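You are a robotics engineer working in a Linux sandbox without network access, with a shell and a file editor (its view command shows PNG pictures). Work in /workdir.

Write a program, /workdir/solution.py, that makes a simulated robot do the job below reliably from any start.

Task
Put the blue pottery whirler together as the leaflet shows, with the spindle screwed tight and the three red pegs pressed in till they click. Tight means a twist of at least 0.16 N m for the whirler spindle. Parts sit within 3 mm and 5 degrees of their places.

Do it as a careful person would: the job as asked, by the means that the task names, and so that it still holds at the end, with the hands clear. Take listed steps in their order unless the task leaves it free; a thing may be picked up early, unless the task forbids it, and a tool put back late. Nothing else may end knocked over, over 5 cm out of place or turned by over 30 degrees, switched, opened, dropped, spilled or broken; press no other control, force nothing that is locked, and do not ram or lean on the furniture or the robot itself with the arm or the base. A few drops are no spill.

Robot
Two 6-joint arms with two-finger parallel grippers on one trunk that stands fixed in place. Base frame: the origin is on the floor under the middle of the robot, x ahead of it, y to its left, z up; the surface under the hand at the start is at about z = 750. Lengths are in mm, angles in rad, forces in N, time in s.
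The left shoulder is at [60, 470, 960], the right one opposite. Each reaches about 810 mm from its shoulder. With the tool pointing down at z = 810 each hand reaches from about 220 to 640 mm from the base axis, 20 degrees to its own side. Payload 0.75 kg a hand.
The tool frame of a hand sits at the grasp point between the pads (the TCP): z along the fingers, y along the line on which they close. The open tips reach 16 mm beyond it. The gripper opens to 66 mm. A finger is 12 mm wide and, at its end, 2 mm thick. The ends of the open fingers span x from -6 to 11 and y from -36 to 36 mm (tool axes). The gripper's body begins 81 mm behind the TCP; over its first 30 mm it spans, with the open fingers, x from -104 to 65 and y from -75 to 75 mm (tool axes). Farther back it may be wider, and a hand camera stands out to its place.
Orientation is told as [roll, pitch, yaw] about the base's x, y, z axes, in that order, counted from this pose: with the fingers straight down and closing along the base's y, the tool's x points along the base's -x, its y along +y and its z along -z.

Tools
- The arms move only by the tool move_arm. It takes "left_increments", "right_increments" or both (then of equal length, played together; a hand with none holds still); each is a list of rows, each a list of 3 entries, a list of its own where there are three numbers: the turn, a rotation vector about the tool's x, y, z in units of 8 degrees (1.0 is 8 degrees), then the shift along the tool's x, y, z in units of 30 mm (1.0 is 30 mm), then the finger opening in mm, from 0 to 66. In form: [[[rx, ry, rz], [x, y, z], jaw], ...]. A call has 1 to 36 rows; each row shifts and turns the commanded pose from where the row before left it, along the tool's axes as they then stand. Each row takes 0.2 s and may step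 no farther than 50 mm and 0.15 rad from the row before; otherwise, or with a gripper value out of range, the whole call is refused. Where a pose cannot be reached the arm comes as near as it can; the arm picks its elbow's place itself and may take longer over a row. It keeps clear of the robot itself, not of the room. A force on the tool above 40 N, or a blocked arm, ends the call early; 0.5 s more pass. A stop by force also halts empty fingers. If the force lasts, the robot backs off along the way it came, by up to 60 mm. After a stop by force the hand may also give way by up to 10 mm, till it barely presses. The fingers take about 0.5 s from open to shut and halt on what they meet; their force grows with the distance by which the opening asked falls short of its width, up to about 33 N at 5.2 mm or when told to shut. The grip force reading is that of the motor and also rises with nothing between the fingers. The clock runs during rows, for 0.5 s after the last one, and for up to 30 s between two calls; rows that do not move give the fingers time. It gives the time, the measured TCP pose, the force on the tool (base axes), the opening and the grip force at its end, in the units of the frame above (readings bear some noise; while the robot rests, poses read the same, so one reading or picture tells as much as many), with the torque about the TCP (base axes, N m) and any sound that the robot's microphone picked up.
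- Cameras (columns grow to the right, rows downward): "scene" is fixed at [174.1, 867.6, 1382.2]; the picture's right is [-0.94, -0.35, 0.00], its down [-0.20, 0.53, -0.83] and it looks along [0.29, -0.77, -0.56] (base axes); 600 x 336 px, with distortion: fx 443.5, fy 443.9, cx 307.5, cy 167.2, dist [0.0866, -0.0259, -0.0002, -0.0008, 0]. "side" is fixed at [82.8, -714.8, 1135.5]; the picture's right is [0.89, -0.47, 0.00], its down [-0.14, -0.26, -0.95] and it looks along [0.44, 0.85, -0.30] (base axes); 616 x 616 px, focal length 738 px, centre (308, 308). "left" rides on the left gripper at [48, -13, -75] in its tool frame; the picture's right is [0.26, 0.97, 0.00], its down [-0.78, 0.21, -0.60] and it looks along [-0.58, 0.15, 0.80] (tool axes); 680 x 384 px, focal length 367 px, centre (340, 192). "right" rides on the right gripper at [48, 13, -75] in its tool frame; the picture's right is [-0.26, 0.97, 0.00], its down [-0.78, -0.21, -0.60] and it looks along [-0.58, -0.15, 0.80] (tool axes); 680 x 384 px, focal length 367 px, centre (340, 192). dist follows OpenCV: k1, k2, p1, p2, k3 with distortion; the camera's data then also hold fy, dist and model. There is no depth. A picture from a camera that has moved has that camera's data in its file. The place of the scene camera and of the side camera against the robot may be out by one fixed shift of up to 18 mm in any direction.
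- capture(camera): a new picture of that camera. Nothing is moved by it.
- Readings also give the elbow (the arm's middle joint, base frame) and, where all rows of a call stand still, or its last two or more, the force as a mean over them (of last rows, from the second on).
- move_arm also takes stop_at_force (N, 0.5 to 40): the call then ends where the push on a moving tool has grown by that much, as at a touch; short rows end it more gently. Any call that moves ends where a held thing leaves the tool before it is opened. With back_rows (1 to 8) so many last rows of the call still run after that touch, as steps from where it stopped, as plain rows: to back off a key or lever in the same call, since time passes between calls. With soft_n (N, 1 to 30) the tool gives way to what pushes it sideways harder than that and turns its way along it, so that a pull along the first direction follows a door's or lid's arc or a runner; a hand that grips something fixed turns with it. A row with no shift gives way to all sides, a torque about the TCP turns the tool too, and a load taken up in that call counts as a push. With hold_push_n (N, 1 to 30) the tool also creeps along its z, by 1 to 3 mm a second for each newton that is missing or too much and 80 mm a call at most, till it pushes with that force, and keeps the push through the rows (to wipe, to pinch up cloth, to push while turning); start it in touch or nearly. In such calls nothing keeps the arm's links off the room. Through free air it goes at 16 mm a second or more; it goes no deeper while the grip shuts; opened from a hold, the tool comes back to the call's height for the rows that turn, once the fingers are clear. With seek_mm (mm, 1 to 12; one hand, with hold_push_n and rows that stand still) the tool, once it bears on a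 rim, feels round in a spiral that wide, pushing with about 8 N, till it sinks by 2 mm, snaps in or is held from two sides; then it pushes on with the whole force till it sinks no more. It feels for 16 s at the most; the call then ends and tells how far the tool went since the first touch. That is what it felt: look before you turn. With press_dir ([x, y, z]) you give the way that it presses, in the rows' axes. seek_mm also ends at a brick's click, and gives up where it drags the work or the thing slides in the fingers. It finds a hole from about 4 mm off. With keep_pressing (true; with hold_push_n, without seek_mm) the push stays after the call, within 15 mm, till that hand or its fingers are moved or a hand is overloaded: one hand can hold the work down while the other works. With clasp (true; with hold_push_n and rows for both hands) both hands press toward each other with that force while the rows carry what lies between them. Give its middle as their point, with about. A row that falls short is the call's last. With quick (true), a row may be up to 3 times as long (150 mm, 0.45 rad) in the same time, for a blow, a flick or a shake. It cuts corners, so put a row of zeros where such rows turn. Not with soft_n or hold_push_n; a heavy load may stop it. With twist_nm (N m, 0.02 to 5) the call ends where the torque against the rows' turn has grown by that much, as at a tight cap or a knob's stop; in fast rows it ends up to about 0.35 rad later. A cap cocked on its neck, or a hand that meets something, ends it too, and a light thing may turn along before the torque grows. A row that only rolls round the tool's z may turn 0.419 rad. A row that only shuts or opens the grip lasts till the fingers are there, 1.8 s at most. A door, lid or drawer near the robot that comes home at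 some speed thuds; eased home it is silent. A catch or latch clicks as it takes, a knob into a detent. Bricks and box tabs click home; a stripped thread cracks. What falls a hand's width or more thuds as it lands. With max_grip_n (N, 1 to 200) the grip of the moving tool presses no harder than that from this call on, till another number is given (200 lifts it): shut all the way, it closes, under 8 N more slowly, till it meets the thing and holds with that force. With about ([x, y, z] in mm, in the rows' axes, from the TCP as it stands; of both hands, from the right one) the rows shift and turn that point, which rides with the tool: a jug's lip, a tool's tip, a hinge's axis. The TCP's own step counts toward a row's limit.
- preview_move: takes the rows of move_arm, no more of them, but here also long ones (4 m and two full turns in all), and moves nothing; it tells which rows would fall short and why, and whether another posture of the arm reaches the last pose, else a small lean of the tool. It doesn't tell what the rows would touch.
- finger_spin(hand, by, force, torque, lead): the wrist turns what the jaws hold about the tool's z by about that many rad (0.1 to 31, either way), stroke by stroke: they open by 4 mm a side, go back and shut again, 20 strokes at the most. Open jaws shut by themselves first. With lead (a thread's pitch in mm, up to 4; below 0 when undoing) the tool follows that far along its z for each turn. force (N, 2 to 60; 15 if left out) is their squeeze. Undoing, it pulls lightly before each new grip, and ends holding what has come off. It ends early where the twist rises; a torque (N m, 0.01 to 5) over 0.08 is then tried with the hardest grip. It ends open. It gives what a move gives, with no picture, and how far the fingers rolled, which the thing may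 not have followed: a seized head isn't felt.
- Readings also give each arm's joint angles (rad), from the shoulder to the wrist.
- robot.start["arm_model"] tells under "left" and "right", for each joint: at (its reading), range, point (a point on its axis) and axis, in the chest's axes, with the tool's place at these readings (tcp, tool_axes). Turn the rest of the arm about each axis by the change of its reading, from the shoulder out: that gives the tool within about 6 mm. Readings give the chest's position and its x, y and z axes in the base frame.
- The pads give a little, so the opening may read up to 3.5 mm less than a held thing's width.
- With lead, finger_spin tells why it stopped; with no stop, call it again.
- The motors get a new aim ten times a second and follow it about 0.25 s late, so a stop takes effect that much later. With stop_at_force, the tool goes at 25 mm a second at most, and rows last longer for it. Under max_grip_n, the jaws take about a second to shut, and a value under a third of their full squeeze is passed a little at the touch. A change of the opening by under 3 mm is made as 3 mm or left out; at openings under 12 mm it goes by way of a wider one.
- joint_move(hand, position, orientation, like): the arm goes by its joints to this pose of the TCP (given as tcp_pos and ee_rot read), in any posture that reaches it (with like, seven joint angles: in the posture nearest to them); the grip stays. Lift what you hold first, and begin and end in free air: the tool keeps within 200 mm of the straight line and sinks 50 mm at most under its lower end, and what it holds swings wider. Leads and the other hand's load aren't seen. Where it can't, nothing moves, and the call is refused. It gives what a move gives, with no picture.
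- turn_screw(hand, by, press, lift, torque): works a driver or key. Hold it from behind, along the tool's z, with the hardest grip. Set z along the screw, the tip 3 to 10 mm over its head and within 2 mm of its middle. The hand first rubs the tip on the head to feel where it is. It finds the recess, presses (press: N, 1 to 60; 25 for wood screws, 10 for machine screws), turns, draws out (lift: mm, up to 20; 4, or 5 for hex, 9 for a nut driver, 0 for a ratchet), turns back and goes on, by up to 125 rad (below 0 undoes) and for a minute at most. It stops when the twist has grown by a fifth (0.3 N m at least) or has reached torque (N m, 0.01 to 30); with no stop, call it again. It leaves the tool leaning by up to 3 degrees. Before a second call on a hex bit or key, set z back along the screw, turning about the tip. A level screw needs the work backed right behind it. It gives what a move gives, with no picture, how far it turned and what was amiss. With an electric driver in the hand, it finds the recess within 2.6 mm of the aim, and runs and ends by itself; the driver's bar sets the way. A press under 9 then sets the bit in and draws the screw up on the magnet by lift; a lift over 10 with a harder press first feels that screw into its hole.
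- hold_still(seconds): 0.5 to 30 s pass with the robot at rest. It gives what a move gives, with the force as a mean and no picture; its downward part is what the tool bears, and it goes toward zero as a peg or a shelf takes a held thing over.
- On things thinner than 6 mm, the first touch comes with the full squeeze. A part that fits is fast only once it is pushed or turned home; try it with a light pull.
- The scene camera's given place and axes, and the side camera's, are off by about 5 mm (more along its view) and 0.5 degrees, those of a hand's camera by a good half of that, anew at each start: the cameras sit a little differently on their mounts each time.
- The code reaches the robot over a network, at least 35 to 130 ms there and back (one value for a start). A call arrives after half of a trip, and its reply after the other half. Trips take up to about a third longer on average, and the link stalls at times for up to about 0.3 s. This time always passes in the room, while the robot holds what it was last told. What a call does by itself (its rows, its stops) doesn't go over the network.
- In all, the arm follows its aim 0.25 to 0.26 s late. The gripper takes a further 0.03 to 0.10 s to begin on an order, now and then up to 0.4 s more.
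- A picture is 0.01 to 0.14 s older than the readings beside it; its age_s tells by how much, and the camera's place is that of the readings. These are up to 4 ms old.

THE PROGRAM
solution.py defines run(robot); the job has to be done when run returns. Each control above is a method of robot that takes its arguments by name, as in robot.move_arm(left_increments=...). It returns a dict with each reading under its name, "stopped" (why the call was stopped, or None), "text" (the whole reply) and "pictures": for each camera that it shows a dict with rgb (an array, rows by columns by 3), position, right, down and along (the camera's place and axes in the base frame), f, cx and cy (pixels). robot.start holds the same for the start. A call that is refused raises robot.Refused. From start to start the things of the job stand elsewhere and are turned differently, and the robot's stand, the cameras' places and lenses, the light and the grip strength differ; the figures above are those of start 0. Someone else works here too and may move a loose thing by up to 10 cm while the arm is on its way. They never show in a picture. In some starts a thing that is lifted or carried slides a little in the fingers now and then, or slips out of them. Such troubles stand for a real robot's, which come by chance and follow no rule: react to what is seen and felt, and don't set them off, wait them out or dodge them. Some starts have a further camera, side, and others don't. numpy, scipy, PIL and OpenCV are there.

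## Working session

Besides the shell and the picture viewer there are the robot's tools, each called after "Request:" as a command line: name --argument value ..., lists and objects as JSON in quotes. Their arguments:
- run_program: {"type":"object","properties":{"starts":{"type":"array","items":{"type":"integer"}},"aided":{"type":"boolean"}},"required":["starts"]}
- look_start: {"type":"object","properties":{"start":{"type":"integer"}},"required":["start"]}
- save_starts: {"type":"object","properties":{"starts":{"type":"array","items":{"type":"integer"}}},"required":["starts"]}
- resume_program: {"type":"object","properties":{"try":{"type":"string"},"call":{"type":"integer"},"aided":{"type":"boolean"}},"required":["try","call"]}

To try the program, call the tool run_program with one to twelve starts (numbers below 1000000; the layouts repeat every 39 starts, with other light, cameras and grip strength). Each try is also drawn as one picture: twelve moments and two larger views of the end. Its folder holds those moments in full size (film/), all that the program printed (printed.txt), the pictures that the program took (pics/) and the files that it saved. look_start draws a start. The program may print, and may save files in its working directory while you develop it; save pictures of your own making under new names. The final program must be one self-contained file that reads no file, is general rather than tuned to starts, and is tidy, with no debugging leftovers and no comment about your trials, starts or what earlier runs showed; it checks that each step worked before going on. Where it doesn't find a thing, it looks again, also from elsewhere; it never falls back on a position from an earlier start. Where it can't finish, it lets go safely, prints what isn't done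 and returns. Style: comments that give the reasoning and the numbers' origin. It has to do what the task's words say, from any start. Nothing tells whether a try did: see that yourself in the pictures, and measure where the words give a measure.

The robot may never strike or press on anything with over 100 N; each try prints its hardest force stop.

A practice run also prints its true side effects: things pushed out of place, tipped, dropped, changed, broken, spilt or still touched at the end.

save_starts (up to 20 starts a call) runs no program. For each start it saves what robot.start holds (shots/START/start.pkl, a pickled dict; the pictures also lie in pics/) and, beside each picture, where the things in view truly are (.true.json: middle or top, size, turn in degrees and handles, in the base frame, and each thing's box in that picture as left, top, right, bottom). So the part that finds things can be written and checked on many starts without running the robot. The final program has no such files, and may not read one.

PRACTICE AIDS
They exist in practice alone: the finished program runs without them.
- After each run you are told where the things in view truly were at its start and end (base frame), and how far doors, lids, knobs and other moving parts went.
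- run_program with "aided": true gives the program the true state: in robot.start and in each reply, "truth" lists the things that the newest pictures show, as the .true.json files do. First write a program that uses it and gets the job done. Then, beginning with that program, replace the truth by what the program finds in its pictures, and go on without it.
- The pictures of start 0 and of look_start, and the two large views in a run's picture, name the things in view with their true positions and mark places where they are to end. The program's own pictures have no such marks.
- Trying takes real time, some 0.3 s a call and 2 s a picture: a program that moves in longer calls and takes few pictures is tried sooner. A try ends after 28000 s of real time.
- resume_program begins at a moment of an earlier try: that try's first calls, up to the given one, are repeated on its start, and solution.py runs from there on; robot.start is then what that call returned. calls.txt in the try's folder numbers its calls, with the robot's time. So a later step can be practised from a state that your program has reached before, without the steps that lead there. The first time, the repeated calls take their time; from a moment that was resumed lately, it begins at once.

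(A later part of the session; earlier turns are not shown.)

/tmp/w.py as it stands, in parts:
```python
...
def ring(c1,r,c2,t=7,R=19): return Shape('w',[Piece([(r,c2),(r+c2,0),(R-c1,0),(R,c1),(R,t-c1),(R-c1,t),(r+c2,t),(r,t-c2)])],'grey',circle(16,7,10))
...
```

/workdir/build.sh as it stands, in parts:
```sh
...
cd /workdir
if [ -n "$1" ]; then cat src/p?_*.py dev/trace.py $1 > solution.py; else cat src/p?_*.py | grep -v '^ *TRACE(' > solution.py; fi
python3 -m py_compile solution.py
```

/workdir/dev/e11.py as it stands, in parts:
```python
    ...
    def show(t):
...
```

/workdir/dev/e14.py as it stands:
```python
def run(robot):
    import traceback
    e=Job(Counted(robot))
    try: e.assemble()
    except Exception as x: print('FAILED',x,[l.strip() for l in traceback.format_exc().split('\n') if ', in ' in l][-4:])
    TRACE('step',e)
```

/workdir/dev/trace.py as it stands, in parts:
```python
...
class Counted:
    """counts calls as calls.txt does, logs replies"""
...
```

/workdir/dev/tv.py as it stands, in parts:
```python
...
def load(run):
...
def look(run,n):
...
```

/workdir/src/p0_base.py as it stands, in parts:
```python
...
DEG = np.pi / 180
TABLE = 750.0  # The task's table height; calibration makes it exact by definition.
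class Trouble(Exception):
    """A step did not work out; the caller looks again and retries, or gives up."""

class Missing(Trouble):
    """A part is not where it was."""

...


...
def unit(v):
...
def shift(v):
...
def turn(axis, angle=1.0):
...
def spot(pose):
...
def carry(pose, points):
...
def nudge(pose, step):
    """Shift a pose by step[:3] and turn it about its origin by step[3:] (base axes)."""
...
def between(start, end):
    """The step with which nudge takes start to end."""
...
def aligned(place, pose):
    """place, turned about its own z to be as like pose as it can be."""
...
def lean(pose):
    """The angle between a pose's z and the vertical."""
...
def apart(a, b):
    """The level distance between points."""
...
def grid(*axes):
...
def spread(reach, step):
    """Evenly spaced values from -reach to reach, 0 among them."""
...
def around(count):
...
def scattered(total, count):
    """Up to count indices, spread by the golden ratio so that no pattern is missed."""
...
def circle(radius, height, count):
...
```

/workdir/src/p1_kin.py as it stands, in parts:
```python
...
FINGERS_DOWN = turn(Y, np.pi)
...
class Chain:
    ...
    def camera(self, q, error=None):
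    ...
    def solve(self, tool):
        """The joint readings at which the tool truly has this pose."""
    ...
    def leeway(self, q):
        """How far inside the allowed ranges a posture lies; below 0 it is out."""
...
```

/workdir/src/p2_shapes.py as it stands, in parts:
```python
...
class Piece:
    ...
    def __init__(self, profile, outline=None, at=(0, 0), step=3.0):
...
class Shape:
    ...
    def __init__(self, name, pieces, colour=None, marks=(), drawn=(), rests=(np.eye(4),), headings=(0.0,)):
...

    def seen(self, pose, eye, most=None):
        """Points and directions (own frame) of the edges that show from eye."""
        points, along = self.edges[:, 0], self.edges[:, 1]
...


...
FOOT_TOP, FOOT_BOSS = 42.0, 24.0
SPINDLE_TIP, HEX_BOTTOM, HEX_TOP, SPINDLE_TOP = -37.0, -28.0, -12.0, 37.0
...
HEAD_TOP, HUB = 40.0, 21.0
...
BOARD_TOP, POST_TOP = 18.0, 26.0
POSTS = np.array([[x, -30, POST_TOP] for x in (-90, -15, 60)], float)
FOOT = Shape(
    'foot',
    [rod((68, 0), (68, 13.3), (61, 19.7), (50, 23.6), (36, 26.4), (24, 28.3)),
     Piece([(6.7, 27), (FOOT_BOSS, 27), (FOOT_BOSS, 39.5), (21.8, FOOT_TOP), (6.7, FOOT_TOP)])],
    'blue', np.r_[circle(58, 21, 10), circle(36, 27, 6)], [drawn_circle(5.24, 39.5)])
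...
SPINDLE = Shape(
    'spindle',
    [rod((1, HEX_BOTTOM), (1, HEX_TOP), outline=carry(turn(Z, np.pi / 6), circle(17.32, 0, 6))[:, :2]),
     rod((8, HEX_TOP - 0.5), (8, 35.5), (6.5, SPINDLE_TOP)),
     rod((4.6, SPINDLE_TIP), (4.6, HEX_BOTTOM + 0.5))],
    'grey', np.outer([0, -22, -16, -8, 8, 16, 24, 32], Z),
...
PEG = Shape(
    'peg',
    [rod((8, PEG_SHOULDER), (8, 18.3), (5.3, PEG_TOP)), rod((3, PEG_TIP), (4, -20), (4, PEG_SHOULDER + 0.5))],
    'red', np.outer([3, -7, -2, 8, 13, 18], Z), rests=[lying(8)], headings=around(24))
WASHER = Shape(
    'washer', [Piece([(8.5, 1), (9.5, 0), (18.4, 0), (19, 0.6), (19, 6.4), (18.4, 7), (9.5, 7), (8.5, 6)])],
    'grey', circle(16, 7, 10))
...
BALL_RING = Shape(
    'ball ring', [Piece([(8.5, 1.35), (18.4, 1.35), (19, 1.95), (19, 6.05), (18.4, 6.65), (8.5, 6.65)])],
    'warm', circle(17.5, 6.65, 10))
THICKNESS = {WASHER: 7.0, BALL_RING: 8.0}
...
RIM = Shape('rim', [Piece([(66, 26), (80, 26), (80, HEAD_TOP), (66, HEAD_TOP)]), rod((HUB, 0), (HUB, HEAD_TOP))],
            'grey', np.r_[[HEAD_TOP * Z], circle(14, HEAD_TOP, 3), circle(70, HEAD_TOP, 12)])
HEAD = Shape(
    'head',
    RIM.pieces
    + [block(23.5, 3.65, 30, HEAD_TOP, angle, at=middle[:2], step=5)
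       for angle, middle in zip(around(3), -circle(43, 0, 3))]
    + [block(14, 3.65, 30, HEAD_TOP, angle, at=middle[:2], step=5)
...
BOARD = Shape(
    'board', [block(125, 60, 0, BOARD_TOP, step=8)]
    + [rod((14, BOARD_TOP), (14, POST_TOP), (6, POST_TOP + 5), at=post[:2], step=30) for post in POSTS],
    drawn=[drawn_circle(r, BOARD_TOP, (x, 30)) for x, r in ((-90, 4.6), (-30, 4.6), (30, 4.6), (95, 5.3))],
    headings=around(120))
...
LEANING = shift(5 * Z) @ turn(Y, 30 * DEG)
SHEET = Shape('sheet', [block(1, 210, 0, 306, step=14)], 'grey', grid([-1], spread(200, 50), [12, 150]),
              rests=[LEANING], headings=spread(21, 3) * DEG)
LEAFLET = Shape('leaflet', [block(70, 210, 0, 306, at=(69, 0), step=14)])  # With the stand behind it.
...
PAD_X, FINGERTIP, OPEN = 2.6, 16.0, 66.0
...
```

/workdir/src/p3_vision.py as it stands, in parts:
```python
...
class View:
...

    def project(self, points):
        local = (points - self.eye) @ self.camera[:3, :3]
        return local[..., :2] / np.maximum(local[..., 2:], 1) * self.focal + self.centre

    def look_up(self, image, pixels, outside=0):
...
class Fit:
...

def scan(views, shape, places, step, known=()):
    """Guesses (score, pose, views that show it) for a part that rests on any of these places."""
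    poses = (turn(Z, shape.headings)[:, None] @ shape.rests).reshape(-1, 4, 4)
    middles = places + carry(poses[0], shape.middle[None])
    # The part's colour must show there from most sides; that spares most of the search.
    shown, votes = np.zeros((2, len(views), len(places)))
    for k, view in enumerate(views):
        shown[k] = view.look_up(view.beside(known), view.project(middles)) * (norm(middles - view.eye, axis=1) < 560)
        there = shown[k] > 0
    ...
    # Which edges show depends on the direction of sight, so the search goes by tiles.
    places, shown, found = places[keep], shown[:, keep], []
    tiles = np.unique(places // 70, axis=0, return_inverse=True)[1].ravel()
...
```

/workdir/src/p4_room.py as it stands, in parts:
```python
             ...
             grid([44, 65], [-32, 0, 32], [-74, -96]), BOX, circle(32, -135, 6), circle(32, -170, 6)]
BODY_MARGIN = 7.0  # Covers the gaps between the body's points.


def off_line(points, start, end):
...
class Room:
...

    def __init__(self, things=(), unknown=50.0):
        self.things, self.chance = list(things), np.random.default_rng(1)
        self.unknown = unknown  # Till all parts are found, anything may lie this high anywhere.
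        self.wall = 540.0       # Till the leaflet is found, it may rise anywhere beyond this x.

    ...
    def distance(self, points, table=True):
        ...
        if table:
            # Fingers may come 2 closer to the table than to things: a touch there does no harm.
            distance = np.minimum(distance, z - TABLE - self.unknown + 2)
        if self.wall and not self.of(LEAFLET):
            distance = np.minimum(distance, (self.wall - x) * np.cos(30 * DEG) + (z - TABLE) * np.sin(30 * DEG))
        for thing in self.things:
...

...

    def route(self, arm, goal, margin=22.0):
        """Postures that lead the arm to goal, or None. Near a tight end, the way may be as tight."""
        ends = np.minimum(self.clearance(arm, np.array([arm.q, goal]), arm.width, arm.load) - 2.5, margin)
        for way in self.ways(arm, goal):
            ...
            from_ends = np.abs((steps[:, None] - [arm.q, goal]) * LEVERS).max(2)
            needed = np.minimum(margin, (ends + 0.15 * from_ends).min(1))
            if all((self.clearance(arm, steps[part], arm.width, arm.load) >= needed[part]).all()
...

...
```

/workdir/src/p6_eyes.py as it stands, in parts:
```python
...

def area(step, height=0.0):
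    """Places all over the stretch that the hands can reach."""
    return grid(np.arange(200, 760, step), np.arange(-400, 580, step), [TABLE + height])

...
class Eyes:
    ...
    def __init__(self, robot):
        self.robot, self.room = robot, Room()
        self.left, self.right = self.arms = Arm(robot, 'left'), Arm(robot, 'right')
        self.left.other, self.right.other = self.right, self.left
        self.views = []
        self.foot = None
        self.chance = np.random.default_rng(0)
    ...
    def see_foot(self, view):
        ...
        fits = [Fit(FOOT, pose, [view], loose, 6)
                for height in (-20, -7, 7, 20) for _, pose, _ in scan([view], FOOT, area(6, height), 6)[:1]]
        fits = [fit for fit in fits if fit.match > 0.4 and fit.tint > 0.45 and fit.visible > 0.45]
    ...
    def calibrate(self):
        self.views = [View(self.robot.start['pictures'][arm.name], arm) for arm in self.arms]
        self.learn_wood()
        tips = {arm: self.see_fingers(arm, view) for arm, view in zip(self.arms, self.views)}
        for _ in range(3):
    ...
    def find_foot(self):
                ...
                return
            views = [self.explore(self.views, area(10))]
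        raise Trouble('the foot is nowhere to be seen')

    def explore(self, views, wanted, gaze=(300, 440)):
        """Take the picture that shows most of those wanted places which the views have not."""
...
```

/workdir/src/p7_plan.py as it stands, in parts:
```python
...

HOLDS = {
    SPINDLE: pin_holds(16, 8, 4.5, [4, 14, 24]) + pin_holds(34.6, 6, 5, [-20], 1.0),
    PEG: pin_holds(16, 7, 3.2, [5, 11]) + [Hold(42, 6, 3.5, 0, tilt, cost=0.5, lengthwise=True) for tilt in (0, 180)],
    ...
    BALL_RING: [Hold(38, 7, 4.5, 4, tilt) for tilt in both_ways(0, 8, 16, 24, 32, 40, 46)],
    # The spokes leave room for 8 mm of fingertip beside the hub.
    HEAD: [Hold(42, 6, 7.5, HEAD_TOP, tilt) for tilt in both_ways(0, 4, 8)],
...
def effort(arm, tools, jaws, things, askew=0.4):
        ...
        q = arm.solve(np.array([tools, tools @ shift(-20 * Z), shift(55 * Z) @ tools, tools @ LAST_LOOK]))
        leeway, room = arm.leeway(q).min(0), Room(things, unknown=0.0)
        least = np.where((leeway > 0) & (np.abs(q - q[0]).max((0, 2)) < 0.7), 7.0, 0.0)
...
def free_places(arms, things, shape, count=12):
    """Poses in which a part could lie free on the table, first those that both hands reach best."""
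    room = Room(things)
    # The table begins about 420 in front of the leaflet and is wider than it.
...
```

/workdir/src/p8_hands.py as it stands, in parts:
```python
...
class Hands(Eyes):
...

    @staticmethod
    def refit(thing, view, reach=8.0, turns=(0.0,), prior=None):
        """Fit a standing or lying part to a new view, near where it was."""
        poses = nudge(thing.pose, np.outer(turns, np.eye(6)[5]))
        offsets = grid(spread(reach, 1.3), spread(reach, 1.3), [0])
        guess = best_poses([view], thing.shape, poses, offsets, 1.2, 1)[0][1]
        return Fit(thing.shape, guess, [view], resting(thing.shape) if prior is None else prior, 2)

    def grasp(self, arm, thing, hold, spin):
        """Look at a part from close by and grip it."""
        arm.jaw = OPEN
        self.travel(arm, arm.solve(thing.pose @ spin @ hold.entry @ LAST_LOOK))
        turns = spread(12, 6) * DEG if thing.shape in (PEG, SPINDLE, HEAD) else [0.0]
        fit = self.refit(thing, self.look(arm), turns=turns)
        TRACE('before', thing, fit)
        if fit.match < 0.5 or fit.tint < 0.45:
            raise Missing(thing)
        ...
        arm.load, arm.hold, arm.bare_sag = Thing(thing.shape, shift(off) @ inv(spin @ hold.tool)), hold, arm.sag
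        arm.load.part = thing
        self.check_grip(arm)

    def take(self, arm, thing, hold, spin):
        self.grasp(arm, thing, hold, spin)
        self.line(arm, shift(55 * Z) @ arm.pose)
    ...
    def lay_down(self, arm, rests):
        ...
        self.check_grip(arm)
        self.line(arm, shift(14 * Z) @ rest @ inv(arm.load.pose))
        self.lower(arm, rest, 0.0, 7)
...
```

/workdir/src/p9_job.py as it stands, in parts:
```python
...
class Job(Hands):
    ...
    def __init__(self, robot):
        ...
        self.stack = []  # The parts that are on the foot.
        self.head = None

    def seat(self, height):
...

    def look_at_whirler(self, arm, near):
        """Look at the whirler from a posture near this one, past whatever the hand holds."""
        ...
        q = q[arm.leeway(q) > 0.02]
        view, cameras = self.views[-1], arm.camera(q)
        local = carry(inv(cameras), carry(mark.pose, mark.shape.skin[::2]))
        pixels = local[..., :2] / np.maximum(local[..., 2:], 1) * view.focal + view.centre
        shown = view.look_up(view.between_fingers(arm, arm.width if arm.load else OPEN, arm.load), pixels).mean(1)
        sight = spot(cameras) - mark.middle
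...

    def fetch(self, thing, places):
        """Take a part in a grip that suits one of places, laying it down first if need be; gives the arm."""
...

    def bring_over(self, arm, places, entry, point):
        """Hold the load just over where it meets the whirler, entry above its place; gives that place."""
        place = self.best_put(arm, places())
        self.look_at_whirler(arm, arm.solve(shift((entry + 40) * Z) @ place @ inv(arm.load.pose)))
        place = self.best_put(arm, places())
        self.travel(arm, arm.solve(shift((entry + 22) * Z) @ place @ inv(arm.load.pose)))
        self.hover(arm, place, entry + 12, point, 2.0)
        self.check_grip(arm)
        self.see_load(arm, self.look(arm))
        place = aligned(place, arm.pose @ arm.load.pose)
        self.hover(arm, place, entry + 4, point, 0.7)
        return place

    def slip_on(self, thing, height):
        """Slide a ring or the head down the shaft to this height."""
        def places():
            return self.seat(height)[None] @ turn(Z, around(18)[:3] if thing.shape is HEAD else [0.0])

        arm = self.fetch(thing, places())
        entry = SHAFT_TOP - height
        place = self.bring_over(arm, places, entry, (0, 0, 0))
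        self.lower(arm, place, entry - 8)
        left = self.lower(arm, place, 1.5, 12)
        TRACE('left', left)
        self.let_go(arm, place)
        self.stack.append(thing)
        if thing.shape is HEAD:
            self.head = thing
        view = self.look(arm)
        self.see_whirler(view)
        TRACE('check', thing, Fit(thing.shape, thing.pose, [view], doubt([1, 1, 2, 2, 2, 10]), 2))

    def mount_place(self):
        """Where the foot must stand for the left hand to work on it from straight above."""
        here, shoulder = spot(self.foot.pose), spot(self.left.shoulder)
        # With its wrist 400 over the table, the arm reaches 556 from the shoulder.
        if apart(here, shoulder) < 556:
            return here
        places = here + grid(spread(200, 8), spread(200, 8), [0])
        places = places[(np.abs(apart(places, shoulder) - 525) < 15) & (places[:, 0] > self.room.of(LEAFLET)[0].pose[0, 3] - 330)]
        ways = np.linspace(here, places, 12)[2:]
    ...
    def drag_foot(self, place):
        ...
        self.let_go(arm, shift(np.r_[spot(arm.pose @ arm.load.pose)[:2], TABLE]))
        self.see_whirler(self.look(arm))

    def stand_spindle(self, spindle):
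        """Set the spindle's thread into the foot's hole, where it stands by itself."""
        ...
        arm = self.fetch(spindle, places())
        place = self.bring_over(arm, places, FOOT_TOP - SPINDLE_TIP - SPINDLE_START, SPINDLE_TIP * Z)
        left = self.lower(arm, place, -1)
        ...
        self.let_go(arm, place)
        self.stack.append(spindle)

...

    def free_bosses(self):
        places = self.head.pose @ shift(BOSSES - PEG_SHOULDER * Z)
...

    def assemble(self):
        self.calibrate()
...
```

```bash
cd /workdir && cp -r src src_v1 && python3 - <<'E'
import re
def sub(f,a,b,n=1):
    s=open(f).read(); assert s.count(a)>=1,(f,a); assert n!=1 or s.count(a)==1,(f,a,s.count(a)); open(f,'w').write(s.replace(a,b))
f='src/p3_vision.py'
sub(f,'''def scan(views, shape, places, step, known=()):
    """Guesses (score, pose, views that show it) for a part that rests on any of these places."""''','''def showing_best(views, masks, points, count):
    """The views that show these points best: most of them, and from near."""
    worth = np.array([view.look_up(mask, view.project(points)).mean() ** 2 / norm(view.eye - points.mean(0))
                      for view, mask in zip(views, masks)])
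    return [views[k] for k in np.argsort(-worth)[:count] if worth[k] > 0.25 * worth.max()]


def scan(views, masks, shape, places, step):
    """Guesses (score, pose) for a part that rests on any of these places, from the pixels in masks."""''')
sub(f,'''    for k, view in enumerate(views):
        shown[k] = view.look_up(view.beside(known), view.project(middles))''','''    for k, (view, mask) in enumerate(zip(views, masks)):
        shown[k] = view.look_up(mask, view.project(middles))''')
s=open(f).read();i=s.index('    places, shown, found = places[keep], shown[:, keep], []')
open(f,'w').write(s[:i]+'''    places, found = places[keep], []
    tiles = np.unique(places // [70, 70, 5], axis=0, return_inverse=True)[1].ravel()
    for tile in np.unique(tiles):
        own = places[tiles == tile]
        best = showing_best(views, masks, own[scattered(len(own), 120)] + carry(poses[0], shape.skin)[:min(len(own), 120)], 2)
        found += best_poses(best, shape, poses, own, 0.7 * step, 2) if best else []
    return sorted(found, key=lambda guess: -guess[0])

''')
sub(f,"own[scattered(len(own), 120)] + carry(poses[0], shape.skin)[:min(len(own), 120)]","np.resize(own, shape.skin.shape) + carry(poses[0], shape.skin)")
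f='src/p4_room.py'
sub(f,'''            # Fingers may come 2 closer to the table than to things: a touch there does no harm.
            distance = np.minimum(distance, z - TABLE - self.unknown + 2)''','''            # Fingers may come 2 closer to the table than to things: a touch there does no harm.
            # The layer in which unknown things may lie is not forbidden, but counts as tight.
            height = z - TABLE + 2
            distance = np.minimum(distance, np.maximum(height - self.unknown, height * MARGIN / (MARGIN + self.unknown)))''')
sub(f,'''BODY_MARGIN = 7.0  # Covers the gaps between the body's points.
''','''BODY_MARGIN = 7.0  # Covers the gaps between the body's points.
MARGIN = 22.0      # The room kept on the way: a fast arm cuts corners and trails by a centimetre.
''')
sub(f,'''    def __init__(self, things=(), unknown=50.0):
        self.things, self.chance = list(things), np.random.default_rng(1)
        self.unknown = unknown  # Till all parts are found, anything may lie this high anywhere.''','''    def __init__(self, things=(), unknown=0.0):
        self.things, self.chance = list(things), np.random.default_rng(1)
        self.unknown = unknown  # Things not yet found, or moved since, may lie this high anywhere.''')
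sub(f,"def route(self, arm, goal, margin=22.0):","def route(self, arm, goal):")
sub(f,"- 2.5, margin)","- 2.5, MARGIN)")
sub(f,"np.minimum(margin, (ends","np.minimum(MARGIN, (ends")
sub('src/p7_plan.py',"Room(things, unknown=0.0)","Room(things)")
f='src/p6_eyes.py'
sub(f,"self.robot, self.room = robot, Room()","self.robot, self.room = robot, Room(unknown=HEAD_TOP + 10)")
sub(f,'''        self.views = []
        self.foot = None''','''        self.views = [View(robot.start['pictures'][arm.name], arm) for arm in self.arms]
        self.optics = self.views[0]  # Both cameras are built alike, so any view tells what another would show.
        self.foot = None''')
sub(f,'''        self.views = [View(self.robot.start['pictures'][arm.name], arm) for arm in self.arms]
        self.learn_wood()
        tips''','''        self.learn_wood()
        tips''')
sub(f,"for _, pose, _ in scan([view], FOOT, area(6, height), 6)[:1]]","for _, pose in scan([view], [view.free], FOOT, area(6, height), 6)[:1]]")
s=open(f).read();i=s.index('    def explore(');
open(f,'w').write(s[:i]+'''    def explore(self, views, wanted, centre):
        """Take the picture that shows most of those wanted places which the views have not, first near centre."""
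        def shown(camera, mask):
            # A place counts only if a part on it would show whole, from near and steep enough.
            local = carry(inv(camera), wanted + 10 * Z)
            inland = cv2.distanceTransform(np.pad(mask[1:-1, 1:-1], 1), cv2.DIST_L2, 3)
            room = self.optics.look_up(inland, self.optics.pixels(local)) * local[..., 2] / self.optics.focal
            distance = norm(local, axis=-1)
            return np.clip(room / 30, 0, 1) * (distance < 500) * (spot(camera)[..., 2:] - TABLE > 0.6 * distance)

        large = [thing for thing in self.room.things if thing.shape in (FOOT, HEAD, LEAFLET)]
        need = np.exp(-(apart(wanted, centre) / 280) ** 2) * (Room(large).distance(wanted + 20 * Z, table=False) > 0)
        for view in views:
            need *= 1 - 0.7 * shown(view.camera, view.beside(large))
        options = []
        for arm in self.arms:
            targets = wanted[self.chance.choice(len(wanted), 2000, p=(need + 1e-9) / (need + 1e-9).sum())]
            q = self.stands(arm, targets, (300, 440), flattest=45, count=2000)[:150]
            if len(q):
                gain = shown(arm.camera(q), self.optics.between_fingers(arm)) @ need
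                # A hand that holds something is better left at rest.
                options.append((-gain / (1 + 0.05 * np.abs(q - arm.q).max(1) + 2 * bool(arm.load)), q, arm))
        for costs, q, arm in sorted(options, key=lambda option: option[0].min()):
            if self.go_to_best(arm, q, costs):
                return self.look(arm)
        raise Trouble('no place to look from')

    def find_leaflet(self):
        places = grid(self.foot.middle[0] + np.arange(80, 340, 8), np.arange(-250, 450, 12), [TABLE])
        poses = turn(Z, SHEET.headings) @ LEANING
        for _ in range(4):
            guess = best_poses(self.views, SHEET, poses, places, 7, 1)[0][1]
            fit = Fit(SHEET, guess, self.views, doubt([20, 20, 1, 0.5, 0.5, 5]), 10)
            TRACE('leaflet', fit)
            if fit.match > 0.4 and fit.tint > 0.45:
                self.room.things.append(Thing(LEAFLET, fit.pose))
                return
            self.explore([], places[places[:, 0] < self.foot.middle[0] + 230][::5], self.foot.middle)
        raise Trouble('the leaflet is nowhere to be seen')

    def search(self, shape, views, places, count):
        """Up to count new parts of this shape that two or more of the views agree on."""
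        known = [thing for thing in self.room.things if thing.shape is not BOARD]
        flat = places[:, 2].max() == TABLE or shape is HEAD
        masks = [view.beside(known if flat else []) for view in views]
        step, levels, found = STEPS[shape], np.unique(places[:, 2]), []
        for score, guess in scan(views, masks, RIM if shape is HEAD else shape, places, step)[:3 + 2 * count]:
            if len(found) == count or score < 0.45:
                break
            body = carry(guess, shape.skin)
            best = showing_best(views, masks, body, 3)
            if len(best) < 2 or any(other.distance(spot(guess)[None]) < 4 for other in found):
                continue
            # The search is done again, finer, in the views that show just this place.
            headings = shape.headings
            if shape in (PEG, SPINDLE):
                headings = np.arctan2(guess[1, 2], guess[0, 2]) + grid([0, np.pi], spread(10, 5) * DEG).sum(1)
            place = np.r_[spot(guess)[:2], levels[np.abs(levels - body[:, 2].min()).argmin()]]
            score, guess = best_poses(best, shape, shape.poses(headings), place + grid(*[spread(3 * step, 2)] * 2, [0]), 1.8, 1)[0]
            fit = Fit(shape, guess, best, resting(shape))
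            # The cameras' places are a little off; a part that nearly rests on its top does rest on it.
            off = between(guess, fit.pose)
            rests = abs(off[2]) < 3.2 and abs(lean(fit.pose) - lean(guess)) < 4 * DEG
            thing = Thing(shape, nudge(guess, off * [1, 1, 0, 0, 0, 1]) if rests else fit.pose)
            alone = all(other.distance(carry(thing.pose, shape.skin)).min() > -4 and norm(other.middle - thing.middle) > 14
                        for other in known + found)
            TRACE('search', score, fit, len(best), rests, alone)
            if fit.match > 0.42 and score + fit.match > 1.12 and fit.tint > 0.5 and alone:
                found.append(thing)
        return found

    def find_board(self, ring, views):
        """The board's pose, from a ring that sits on one of its posts; or None."""
        poses = (turn(Z, BOARD.headings)[:, None] @ shift(-POSTS)).reshape(-1, 4, 4)
        place = np.r_[spot(ring.pose)[:2], TABLE + POST_TOP]
        views = showing_best(views, [view.free for view in views], place + circle(60, 0, 12), 4)
        scores = np.mean([view.rate(BOARD, poses, place[None], 3)[:, 0] for view in views], 0)
        fits = [Fit(BOARD, shift(place) @ poses[k], views, resting(BOARD), 4) for k in np.argsort(-scores)[:5]]
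        fit = max(fits, key=lambda fit: fit.match)
        TRACE('board', scores.max(), fit)
        return fit.pose if fit.match > 0.35 else None

    def survey(self):
        """Look about till every part is found."""
        room = self.room
        self.find_leaflet()
        for attempt in range(9):
            if attempt % 3 == 2:  # Older pictures may be at odds with newer ones, if something was moved.
                self.views = self.views[-5:]
            for _ in range(3):
                self.explore(self.views, area(12), self.foot.middle)
            for shape, count, heights in ((HEAD, 1, [0]), (PEG, 3, [0]), (SPINDLE, 1, [0]),
                                          (WASHER, 2, [POST_TOP] if attempt < 2 else RING_LEVELS)):
                if len(room.of(shape)) < count:
                    room.things += self.search(shape, self.views, area(STEPS[shape], *heights), count - len(room.of(shape)))
            washers = [washer for washer in room.of(WASHER) if on_post(washer)]
            if washers and not room.of(BOARD):
                pose = self.find_board(washers[0], self.views)
                room.things += [Thing(BOARD, pose)] if pose is not None else []
            if [len(room.of(shape)) for shape in (HEAD, PEG, SPINDLE, WASHER, BOARD)] == [1, 3, 1, 2, 1]:
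                # The ball ring belongs on the middle post; a close look will tell whether it is there.
                posts = carry(room.of(BOARD)[0].pose, POSTS)
                free = [k for k in (1, 0, 2) if all(apart(posts[k], washer.middle) > 20 for washer in washers)]
                room.things.append(Thing(BALL_RING, shift(posts[free[0]])))
                room.unknown = 25.0
                return
        raise Trouble('not all parts could be found')

    def look_for(self, shape, heights, near):
        """Look about, round near and then farther, till one more part of this shape is found."""
        views, unknown = [], self.room.unknown
        self.room.unknown = max(heights) + HEAD_TOP + 10
        try:
            for reach in (125, 125, 125, 220, 400, 900, 900):
                wanted, places = area(12), area(STEPS[shape], *heights)
                for _ in range(2 if reach < 300 else 4):
                    views.append(self.explore(views, wanted[apart(wanted, near) < reach], near))
                # A part lies on the table, on the board or its posts, or on something that is known.
                borne = (places[:, 2] < TABLE + POST_TOP + 1) if shape in THICKNESS else (places[:, 2] == heights[0] + TABLE)
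                borne |= self.room.distance(places, table=False) < 8
                found = self.search(shape, views, places[borne & (apart(places, near) < reach)], 1)
                if found:
                    return found[0].pose, views
        finally:
            self.room.unknown = unknown
        raise Lost(f'the {shape.name} is nowhere to be seen')


def on_post(ring):
    return abs(spot(ring.pose)[2] - TABLE - POST_TOP) < 3.5 and lean(ring.pose) < 5 * DEG


STEPS = {FOOT: 6, HEAD: 5, SPINDLE: 4, PEG: 3, WASHER: 3, BALL_RING: 3}  # The search's grid for each part.
RING_LEVELS = [0, BOARD_TOP, POST_TOP]

''')
sub(f,'''def area(step, height=0.0):
    """Places all over the stretch that the hands can reach."""
    return grid(np.arange(200, 760, step), np.arange(-400, 580, step), [TABLE + height])''','''def area(step, *heights):
    """Places all over the stretch that the hands can reach, on the table or this high over it."""
    return grid(np.arange(200, 760, step), np.arange(-400, 580, step), TABLE + np.array(heights or [0]))''')
sub(f,"views = [self.explore(self.views, area(10))]","views = [self.explore(self.views, area(10), area(10).mean(0))]")
f='src/p3_vision.py'
sub(f,'''    def project(self, points):
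        local = (points - self.eye) @ self.camera[:3, :3]
        return local[..., :2] / np.maximum(local[..., 2:], 1) * self.focal + self.centre
''','''    def pixels(self, local):
        return local[..., :2] / np.maximum(local[..., 2:], 1) * self.focal + self.centre

    def project(self, points):
        return self.pixels((points - self.eye) @ self.camera[:3, :3])
''')
sub(f,"    poses = (turn(Z, shape.headings)[:, None] @ shape.rests).reshape(-1, 4, 4)\n    middles","    poses = shape.poses(shape.headings)\n    middles")
sub('src/p2_shapes.py','''    def seen(self, pose, eye, most=None):
        """Points and''','''    def poses(self, headings):
        return (turn(Z, headings)[:, None] @ self.rests).reshape(-1, 4, 4)

    def seen(self, pose, eye, most=None):
        """Points and''')
sub('src/p0_base.py','''class Missing(Trouble):''','''class Lost(Exception):
    """The job cannot be finished."""


class Missing(Trouble):''')
sub('src/p9_job.py','''        view, cameras = self.views[-1], arm.camera(q)
        local = carry(inv(cameras), carry(mark.pose, mark.shape.skin[::2]))
        pixels = local[..., :2] / np.maximum(local[..., 2:], 1) * view.focal + view.centre
        shown = view.look_up(view.between_fingers(arm, arm.width if arm.load else OPEN, arm.load), pixels).mean(1)''','''        optics, cameras = self.optics, arm.camera(q)
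        pixels = optics.pixels(carry(inv(cameras), carry(mark.pose, mark.shape.skin[::2])))
        shown = optics.look_up(optics.between_fingers(arm, arm.width if arm.load else OPEN, arm.load), pixels).mean(1)''')
E
cat > dev/sv.py <<'E'
# offline survey on logged views: sv.py run...
exec(open('/workdir/dev/tv.py').read())
import os
def TRACE(tag,*a):
    if tag=='search': print('  ',a[1].shape.name,f'{a[0]:.2f} m{a[1].match:.2f} t{a[1].tint:.2f}',spot(a[1].pose),a[1].pose[:3,2],*a[2:])
for run in sys.argv[1:]:
    if os.path.exists(f'/workdir/runs/{run}/views.pkl'):
        A,V,foot=load(run)
        for v in V: v.place()
        things=[Thing(FOOT,foot)]
    else:
        ns=sorted(int(f[:-4]) for f in os.listdir(f'/workdir/runs/{run}/looks') if f.endswith('.pkl'))[:19]
        V=[look(run,n) for n in ns];last={v.arm.name:v.arm for v in V}
        for v in V: v.arm=last[v.arm.name];v.place()
        things=[t for t in V[-1].things if t.shape in (FOOT,LEAFLET)]
    e=Eyes.__new__(Eyes);e.room=Room(things);print(run,len(V))
    for shape,count,h in ((HEAD,1,0),(PEG,3,0),(SPINDLE,1,0),(WASHER,2,POST_TOP),(BALL_RING,1,POST_TOP)):
        t=time.time();f=e.search(shape,V,area(STEPS[shape],h),count);e.room.things+=f;print(' ',shape.name,len(f),f'{time.time()-t:.1f}s')
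E
OMP_NUM_THREADS=1 python3 dev/sv.py 019_start0 019_start1 009_start7 009_start27
```

```text
019_start0 19
   head 0.81 m0.75 t0.97 [492.45 309.49 749.69] [ 0. -0.  1.] 3 True True
  head 1 4.0s
   peg 0.88 m0.93 t0.99 [334.12  18.23 756.98] [0.87 0.5  0.01] 3 True True
   peg 0.89 m0.91 t0.99 [317.29 168.01 757.39] [0.78 0.62 0.02] 3 True True
   peg 0.80 m0.83 t0.94 [ 638.27 -195.03  757.6 ] [ 0.93 -0.37 -0.03] 3 True True
  peg 3 2.2s
   spindle 0.59 m0.75 t0.98 [ 311.56 -170.26  763.33] [ 0.99 -0.08 -0.12] 2 True True
  spindle 1 11.9s
   washer 0.86 m0.83 t0.98 [ 508.5  -121.82  775.58] [-0. -0.  1.] 3 True True
   washer 0.86 m0.78 t0.96 [ 357.25 -120.79  775.07] [0. 0. 1.] 3 True True
  washer 2 1.3s
   ball ring 0.89 m0.89 t0.87 [ 433.36 -121.06  775.21] [-0.  0.  1.] 3 True True
  ball ring 1 1.1s
019_start1 19
   head 0.62 m0.61 t0.73 [504.58 183.61 749.53] [-0. -0.  1.] 3 True True
  head 1 3.1s
   peg 0.82 m0.68 t0.99 [ 336.64 -195.35  755.49] [-0.01  1.    0.03] 3 True True
   peg 0.84 m0.72 t0.93 [638.92 -42.97 756.63] [ 0.47 -0.88 -0.02] 3 True True
   peg 0.83 m0.59 t0.99 [404.65  46.17 757.68] [0.98 0.18 0.02] 3 True True
  peg 3 1.6s
   spindle 0.47 m0.40 t0.91 [ 468.89 -359.06  761.96] [ 0.41 -0.9  -0.18] 3 True True
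   spindle 0.45 m0.31 t0.99 [ 496.53 -355.34  769.63] [0.92 0.35 0.18] 3 True True
   spindle 0.68 m0.62 t0.75 [ 463.24 -189.85  772.38] [-0.06 -0.98  0.17] 3 True True
  spindle 1 17.0s
   washer 0.90 m0.80 t0.98 [ 605.09 -287.08  775.74] [-0.  0.  1.] 3 True True
   washer 0.82 m0.72 t0.99 [ 454.43 -302.7   775.44] [-0. -0.  1.] 3 True True
  washer 2 1.1s
   ball ring 0.69 m0.64 t0.74 [ 533.75 -293.79  775.55] [0. 0. 1.] 3 True True
  ball ring 1 1.2s
009_start7 23
   head 0.86 m0.80 t0.99 [466.5  314.86 749.44] [-0. -0.  1.] 3 True True
  head 1 2.8s
   peg 0.87 m0.58 t0.99 [582.12  98.1  756.43] [ 0.83 -0.56 -0.02] 3 True True
   peg 0.77 m0.63 t0.93 [339.57  70.78 757.34] [-0.04 -1.    0.05] 3 True True
   peg 0.89 m0.70 t0.99 [567.9   39.97 756.19] [-0.65  0.76  0.01] 3 True True
  peg 3 1.8s
   spindle 0.66 m0.60 t0.90 [376.66  11.99 761.07] [-0.99 -0.04 -0.12] 3 True True
  spindle 1 19.6s
   washer 0.88 m0.77 t0.97 [ 493.67 -138.5   774.98] [-0.  0.  1.] 3 True True
   washer 0.87 m0.59 t0.96 [ 344.53 -118.67  774.88] [ 0. -0.  1.] 3 True True
  washer 2 1.3s
   ball ring 0.89 m0.78 t0.92 [ 419.15 -128.52  775.06] [-0. -0.  1.] 3 True True
  ball ring 1 1.2s
009_start27 27
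   head 0.82 m0.77 t0.99 [524.65 409.74 749.86] [-0. -0.  1.] 3 True True
  head 1 3.8s
   peg 0.86 m0.75 t0.99 [610.5  137.5  758.04] [ 0.61 -0.79  0.01] 3 True True
   peg 0.83 m0.78 t0.95 [367.23  99.37 755.85] [-1.    0.03 -0.01] 3 True True
   peg 0.88 m0.72 t0.99 [329.95 262.04 756.48] [-0.91 -0.41 -0.01] 3 True True
  peg 3 2.3s
   spindle 0.76 m0.71 t0.97 [513.   -89.66 763.77] [ 0.38  0.92 -0.13] 3 True True
  spindle 1 16.8s
   washer 0.87 m0.72 t0.99 [361.5  -17.85 775.52] [-0. -0.  1.] 3 True True
   washer 0.82 m0.72 t0.96 [511.86 -18.85 775.87] [ 0. -0.  1.] 3 True True
  washer 2 2.3s
   ball ring 0.87 m0.84 t0.99 [438.28 -18.32 775.79] [-0. -0.  1.] 3 True True
  ball ring 1 1.7s
```

```bash
cd /workdir && python3 - <<'E'
def sub(f,a,b,n=1):
    s=open(f).read(); assert s.count(a)>=1,(f,a); assert n!=1 or s.count(a)==1,(f,a,s.count(a)); open(f,'w').write(s.replace(a,b))
def cut(f,a,b,new):
    s=open(f).read();i=s.index(a);j=s.index(b,i) if b else len(s);open(f,'w').write(s[:i]+new+s[j:])
f='src/p6_eyes.py'
sub(f,'''            TRACE('search', score, fit, len(best), rests, alone)
            if fit.match > 0.42 and score + fit.match > 1.12 and fit.tint > 0.5 and alone:
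                found.append(thing)
''','''            # Someone may have moved it meanwhile, so the newest picture of the place must agree.
            latest = Fit(shape, fit.pose, [max(showing_best(views, masks, body, 8), key=views.index)], resting(shape))
            TRACE('search', score, fit, len(best), rests, alone, latest)
            if fit.match > 0.42 and score + fit.match > 1.12 and fit.tint > 0.5 and alone and latest.match + latest.tint > 0.8:
                found.append(thing)
''')
cut(f,'    def survey(self):','    def look_for(','''    def survey(self):
        """Look about till every part is found."""
        room = self.room
        if not room.of(LEAFLET):
            self.find_leaflet()
        for attempt in range(9):
            if attempt % 3 == 2:  # Older pictures are at odds with newer ones if something was moved.
                self.views = self.views[-5:]
            for _ in range(3):
                self.explore(self.views, area(12), self.foot.middle)
            for shape, count in PARTS.items():
                heights = [0] if shape not in THICKNESS else [POST_TOP] if attempt < 2 else RING_LEVELS
                if len(room.of(shape)) < count:
                    room.things += self.search(shape, self.views, area(STEPS[shape], *heights), count - len(room.of(shape)))
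            for ring in filter(on_post, room.things):
                pose = None if room.of(BOARD) else self.find_board(ring, self.views)
                room.things += [] if pose is None else [Thing(BOARD, pose)]
            if room.of(BOARD) and all(len(room.of(shape)) == count for shape, count in PARTS.items()):
                room.unknown = 25.0
                return
        raise Lost('not all parts could be found')

''')
cut(f,'def on_post(',None,'''def on_post(thing):
    return thing.shape in THICKNESS and abs(spot(thing.pose)[2] - TABLE - POST_TOP) < 3.5 and lean(thing.pose) < 5 * DEG


PARTS = {HEAD: 1, PEG: 3, WASHER: 2, BALL_RING: 1, SPINDLE: 1}
STEPS = {FOOT: 6, HEAD: 5, SPINDLE: 4, PEG: 3, WASHER: 3, BALL_RING: 3}  # The search's grid for each part.
RING_LEVELS = [0, BOARD_TOP, POST_TOP]

''')
f='src/p7_plan.py'
cut(f,'HOLDS = {\n','    # The spokes','''def ring_holds(height):
    """On its post a ring is pinched deep; on the table there is room for the very tips only."""
    return [Hold(38, 7, depth, height, tilt, cost=cost) for depth, cost in ((height + 0.5, 0), (1.7, 1))
            for tilt in both_ways(0, 8, 16, 24, 32, 40, 46)]


HOLDS = {
    SPINDLE: pin_holds(16, 8, 4.5, [4, 14, 24]) + pin_holds(34.6, 6, 5, [-20], 1.0),
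    PEG: pin_holds(16, 7, 3.2, [5, 11]) + [Hold(42, 6, 3.5, 0, tilt, cost=0.5, lengthwise=True) for tilt in (0, 180)],
    WASHER: ring_holds(3.5),
    BALL_RING: ring_holds(4.0),
''')
f='src/p8_hands.py'
sub(f,'''        arm.load.part = thing
        self.check_grip(arm)
''','''        arm.load.part = thing
        if not self.holds(arm):
            self.let_go(arm, thing.pose)
            raise Trouble(f'the fingers missed the {thing.shape.name}')
''')
cut(f,'''    @staticmethod
    def check_grip(arm):''','''    @staticmethod
    def see_load''','''    @staticmethod
    def holds(arm):
        # The pads give by up to 3.5, and a hexagon may turn from its corners onto its flats.
        return -7 < arm.width - arm.hold.thickness < 3.5

    def check_grip(self, arm):
        if not self.holds(arm):
            raise Trouble(f'the {arm.load.shape.name} has slipped')

''')
sub(f,'''        self.check_grip(arm)
        self.line(arm, shift(14 * Z)''','''        self.line(arm, shift(14 * Z)''')
open(f,'a').write('''    def back_off(self, arm):
        """After trouble, draw a hand back into the open; gives the part that has slipped out of it, if any."""
        arm.grip(arm.jaw, 2)
        gone = None
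        if arm.load and (arm.width < 3 or arm.load.shape is FOOT):
            gone, held = arm.load.part, arm.pose @ arm.load.pose
            gone.pose = shift(spot(held) - spot(gone.pose)) @ gone.pose
            arm.load, arm.sag = None, arm.bare_sag
        if not arm.load and arm.jaw == 0:
            arm.grip(min(arm.width + 14, OPEN))
        for _ in range(2):
            if self.room.clearance(arm, arm.q[None], arm.width, arm.load)[0] < 14:
                # A load may be on the shaft or in a hole; empty fingers leave the way they came.
                goal = shift(40 * Z) @ arm.pose if arm.load else arm.pose @ shift(-35 * Z)
                if arm.leeway(arm.solve(goal)) > -0.1:
                    self.line(arm, goal, 12)
        return gone

''')
f='src/p9_job.py'
cut(f,'    def look_at_whirler(','    def fetch(','''    def look_at_whirler(self, arm, near=None):
        """Look at the whirler past whatever the hand holds, from a posture near this one if one is given."""
        for _ in range(3):
            mark = self.head or self.foot
            if near is None:
                q = self.stands(arm, mark.middle + 25 * Z, (170, 260), 60, 25, 3000)
            else:
                q = near + self.chance.normal(size=(3000, 6)) * 75 / LEVERS
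                q = q[arm.leeway(q) > 0.02]
            optics, cameras = self.optics, arm.camera(q)
            pixels = optics.pixels(carry(inv(cameras), carry(mark.pose, mark.shape.skin[::2])))
            shown = optics.look_up(optics.between_fingers(arm, arm.width if arm.load else OPEN, arm.load), pixels).mean(1)
            sight = spot(cameras) - mark.middle
            costs = (-4 * shown + norm(sight, axis=1) / 150 + np.abs(unit(sight)[:, 2] - 0.75) * 2
                     + np.abs((q - (arm.q if near is None else near)) * LEVERS).max(1) / 250)
            if not self.go_to_best(arm, q, costs):
                raise Trouble('no place to see the whirler from')
            view = self.look(arm)
            if self.see_whirler(view):
                return view
            self.find_whirler()
        raise Trouble('the whirler does not show clearly')

    def see_whirler(self, view):
        """Bring the places of the foot and all that is on it up to date, if the view shows it."""
        if self.head:
            fit = self.refit(self.head, view.past([]), 6, spread(60, 3) * DEG, doubt([10, 10, 1.5, 1, 1, 15]))
        else:
            level = Thing(FOOT, shift(np.r_[self.foot.middle[:2], TABLE]))
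            fit = self.refit(level, view.past(self.stack), 6)
        TRACE('whirler', self.head or self.foot, fit)
        seen = fit.match > 0.5 and fit.tint > 0.45 and fit.visible > 0.25
        if seen:
            self.move_whirler(fit.pose)
        return seen

    def move_whirler(self, pose):
        """Note that the whirler's widest part has this pose."""
        mark = self.head or self.foot
        step = between(mark.pose, pose) * [1, 1, 1, 0, 0, mark is self.head]
        change = nudge(mark.pose, step) @ inv(mark.pose)
        for thing in [self.foot] + self.stack:
            thing.pose = (change if thing.shape in (HEAD, PEG) else shift(step[:3])) @ thing.pose

    def find_whirler(self):
        mark, things = self.head or self.foot, self.room.things
        self.room.things = [thing for thing in things if thing not in [self.foot] + self.stack]
        try:
            tall = max(carry(thing.pose, thing.shape.skin)[:, 2].max() for thing in [self.foot] + self.stack) - TABLE
            self.move_whirler(self.look_for(mark.shape, [HEAD_SEAT if self.head else 0], mark.middle, tall)[0])
        finally:
            self.room.things = things if self.foot in things else things + [self.foot]

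''')
cut(f,'    def bring_over(','    def mount_place(','''    def bring_over(self, arm, places, entry, point):
        """Hold the load just over where it meets the whirler, entry above its place; gives that place."""
        place = self.best_put(arm, places())
        view = self.look_at_whirler(arm, arm.solve(shift((entry + 40) * Z) @ place @ inv(arm.load.pose)))
        self.check_grip(arm)
        self.see_load(arm, view)
        place = self.best_put(arm, places())
        self.travel(arm, arm.solve(shift((entry + 22) * Z) @ place @ inv(arm.load.pose)))
        self.hover(arm, place, entry + 12, point, 2.0)
        self.check_grip(arm)
        self.see_load(arm, self.look(arm))
        place = aligned(place, arm.pose @ arm.load.pose)
        self.hover(arm, place, entry + 4, point, 0.7)
        return place

    def insert(self, arm, places, entry, point, low):
        """Lower the load till it is well past where it meets the whirler; gives its place."""
        for _ in range(3):
            place = self.bring_over(arm, places, entry, point)
            left = self.lower(arm, place, low)
            TRACE('inserted', entry, left)
            if left < low + 2.5:
                return place
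            self.line(arm, shift((entry + 25 - left) * Z) @ arm.pose, 12)
        raise Trouble(f'the {arm.load.shape.name} does not go into its place')

    def height_on_shaft(self, part, height, view):
        """How far over its seat at this height a view shows a ring or the head on the shaft, or None."""
        tilts = turn(np.r_[[0 * Z], circle(10 * DEG, 0, 6)]) if part.shape in THICKNESS else turn(Z, part.shape.headings)
        rises = grid([0], [0], np.arange(-1, SHAFT_TOP - height + 2))
        fits = [Fit(part.shape, guess, [view], doubt([1, 1, 2, 4, 4, 10]), 1.5)
                for _, guess in best_poses([view], part.shape, self.seat(height) @ tilts, rises, 1, 2)]
        fit = max(fits, key=lambda fit: fit.match)
        TRACE('on shaft', height, fit)
        rise = spot(fit.pose)[2] - spot(self.seat(height))[2]
        if fit.match < 0.5 or fit.tint < 0.45 or rise < -3.5:
            return None
        part.pose = fit.pose
        return rise

    def comb_down(self, part, height):
        """Push a ring or the head that hangs on the shaft down to its seat, with a finger on each side."""
        arm, top = self.left, height + part.shape.high[2]
        arm.jaw = 23
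        tools = self.seat(top + FINGERTIP) @ turn(Z, around(36)) @ FINGERS_DOWN @ shift(-PAD_X * X)
        goal = tools[np.abs(arm.solve(tools)[:, 5]).argmin()]
        rise = max(SHAFT_TOP, part.middle[2] - TABLE + part.shape.high[2]) - top + 10
        self.travel(arm, arm.solve(shift((rise + 25) * Z) @ goal))
        arm.settle(shift(rise * Z) @ goal, within=1.2)
        for left in np.arange(rise, -6, -6):
            self.line(arm, shift(left * Z) @ goal, 10, free=False)
        self.line(arm, shift((rise + 25) * Z) @ goal)

    def seated(self, part, height):
        """Look whether a ring or the head is on the shaft, and if so see that it is all the way down."""
        for attempt in range(4):
            others = self.besides(part)
            self.room.things = others + [Thing(part.shape, self.seat(SHAFT_TOP))]
            try:
                q = self.stands(self.left, spot(self.seat(height + 20)), (150, 210) if part.shape in THICKNESS else (220, 280), 55, 25, 3000)
                if not self.go_to_best(self.left, q, np.abs((q - self.left.q) * LEVERS).max(1)):
                    raise Trouble('no place to see the whirler from')
            finally:
                self.room.things = others
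            rise = self.height_on_shaft(part, height, self.look(self.left))
            if rise is not None and rise < 2.5:
                return True
            if rise is not None:
                self.room.things.append(part)
                self.comb_down(part, height)
            elif attempt:
                return False
        raise Lost(f'the {part.shape.name} is jammed on the shaft')

    def slip_on(self, part, height):
        """Slide a ring or the head down the shaft to this height."""
        def places():
            return self.seat(height)[None] @ turn(Z, around(18)[:3] if part.shape is HEAD else [0.0])

        if part not in self.stack:
            arm = self.fetch(part, places())
            entry = SHAFT_TOP - height
            place = self.insert(arm, places, entry, (0, 0, 0), entry - 9)
            left = self.lower(arm, place, 1.5, 12)
            TRACE('left', left)
            self.let_go(arm, place)
            rise = self.height_on_shaft(part, height, self.look(arm))
            if (left > 3 or rise is None or rise > 2.5) and not self.seated(part, height):
                raise Missing(part)
            self.note_on_whirler(part, height)

    def note_on_whirler(self, part, height):
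        part.pose = aligned(self.seat(height), part.pose)
        self.room.things = self.besides(part) + [part]
        self.stack.append(part)
        if part.shape is HEAD:
            self.head = part

''')
sub(f,'''        self.see_whirler(self.look(arm))

    def stand''','''        self.look_at_whirler(arm)

    def make_ready(self):
        for _ in range(4):
            place = self.mount_place()
            self.make_room(place)
            if apart(place, self.foot.middle) < 1:
                return
            self.drag_foot(place)
        raise Trouble('the foot does not come within reach')

    def stand''')
cut(f,'''        place = self.bring_over(arm, places, FOOT_TOP''','''        self.stack.append(spindle)''','''        self.let_go(arm, self.insert(arm, places, FOOT_TOP - SPINDLE_TIP - SPINDLE_START, SPINDLE_TIP * Z, -1))
''')
sub(f,'''    def free_bosses(''','''    def mount_spindle(self, spindle):
        if spindle not in self.stack:
            self.make_ready()
            self.stand_spindle(spindle)
        self.screw_in(spindle)
        self.tighten(spindle)

    def free_bosses(''')
sub(f,'''        arm.jaw = OPEN
        self.travel(arm, arm.solve(self.over_spindle(spindle, HEX_TOP + 6, around(72), 2.7) @ LAST_LOOK))
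        view = self.look(arm)
        self.see_whirler(view)
        self.see_spindle(spindle, view)
''','''        self.see_spindle(spindle, self.look_at_whirler(arm))
        arm.jaw = OPEN
        self.travel(arm, arm.solve(self.over_spindle(spindle, HEX_TOP + 6, around(72), 2.7) @ LAST_LOOK))
''')
cut(f,'    def assemble(self):',None,'''    def find_again(self, part):
        """Find a part that was moved or has fallen."""
        if part is self.foot:
            return self.find_whirler()
        self.room.things = self.besides(part)
        if part in self.stack:
            self.stack.remove(part)
        height = self.next_height()
        if part.shape in (WASHER, BALL_RING, HEAD) and apart(part.middle, self.foot.middle) < 25 and self.seated(part, height):
            return self.note_on_whirler(part, height)
        heights = RING_LEVELS + [HEAD_TOP] if part.shape in THICKNESS else [0, BOARD_TOP]
        pose, views = self.look_for(part.shape, heights, part.middle)
        board, = self.room.of(BOARD)
        rings = [ring for ring in self.room.things + [part] if on_post(ring) and board.distance(ring.middle[None]) < 12]
        part.pose = pose
        self.room.things.append(part)
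        if on_post(part) and apart(carry(board.pose, POSTS), part.middle).min() > 8:
            # A ring that sits at a post's height, but not on a known post, has been moved with its board.
            moved = self.find_board(part, views)
            if moved is not None:
                for ring in rings:
                    ring.pose = pose if ring is part else moved @ inv(board.pose) @ ring.pose
                board.pose = moved

    def next_height(self):
        return SPINDLE_SEAT + HEX_TOP + sum(THICKNESS.get(part.shape, 0) for part in self.stack)

    def recover(self):
        """Get back to empty hands, with the place of every part known."""
        for arm in self.arms:
            self.astray += filter(None, [self.back_off(arm)])
        for arm in self.arms:
            if arm.load:
                self.lay_down(arm, shift(2 * Z) @ free_places(self.arms, self.room.things, arm.load.shape))
        while self.astray:
            self.find_again(self.astray[0])
            del self.astray[0]

    def attempt(self, step, *arguments):
        """Do a step; after trouble, put things right and do it again."""
        for tries in range(9):
            try:
                if tries:
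                    self.recover()
                return step(*arguments)
            except (Trouble, self.robot.Refused) as trouble:
                print(f'Trouble: {trouble}')
                TRACE('trouble', trouble, where())
                if isinstance(trouble, Missing) and trouble.thing not in self.astray:
                    self.astray.append(trouble.thing)
        raise Lost('the trouble does not end')

    def assemble(self):
        self.attempt(self.calibrate)
        self.attempt(self.survey)
        TRACE('things', *self.room.things)
        TRACE('step', self)
        room = self.room
        (spindle,), (ring,), (head,), washers = room.of(SPINDLE), room.of(BALL_RING), room.of(HEAD), room.of(WASHER)
        self.attempt(self.mount_spindle, spindle)
        TRACE('step', self)
        for part in (washers[0], ring, washers[1], head):
            self.attempt(self.slip_on, part, self.next_height())
        TRACE('step', self)
        for peg in sorted(room.of(PEG), key=lambda peg: peg.middle[1]):
            self.attempt(self.press_in, peg)
        self.travel(self.left, PARKED)
''')
sub(f,'''        self.head = None
''','''        self.head = None  # The head, once it is among them.
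        self.astray = []  # Parts that have to be found again.
''')
f='src/p6_eyes.py'
sub(f,"def look_for(self, shape, heights, near):","def look_for(self, shape, heights, near, tall=HEAD_TOP):")
sub(f,"self.room.unknown = max(heights) + HEAD_TOP + 10","self.room.unknown = tall + 10")
open('dev/trace.py','a').write('''def where():
    import traceback
    return ' '.join(l.split(', in ')[1]+':'+l.split('line ')[1].split(',')[0] for l in traceback.format_exc().split('\\n') if ', in ' in l)
''')
open('dev/e14.py','w').write('''def run(robot):
    e=Job(Counted(robot))
    try: e.assemble()
    except Exception as x: print('FAILED',repr(x),where())
    TRACE('step',e)
''')
E
./build.sh dev/e14.py
```

```text
(no output)
```

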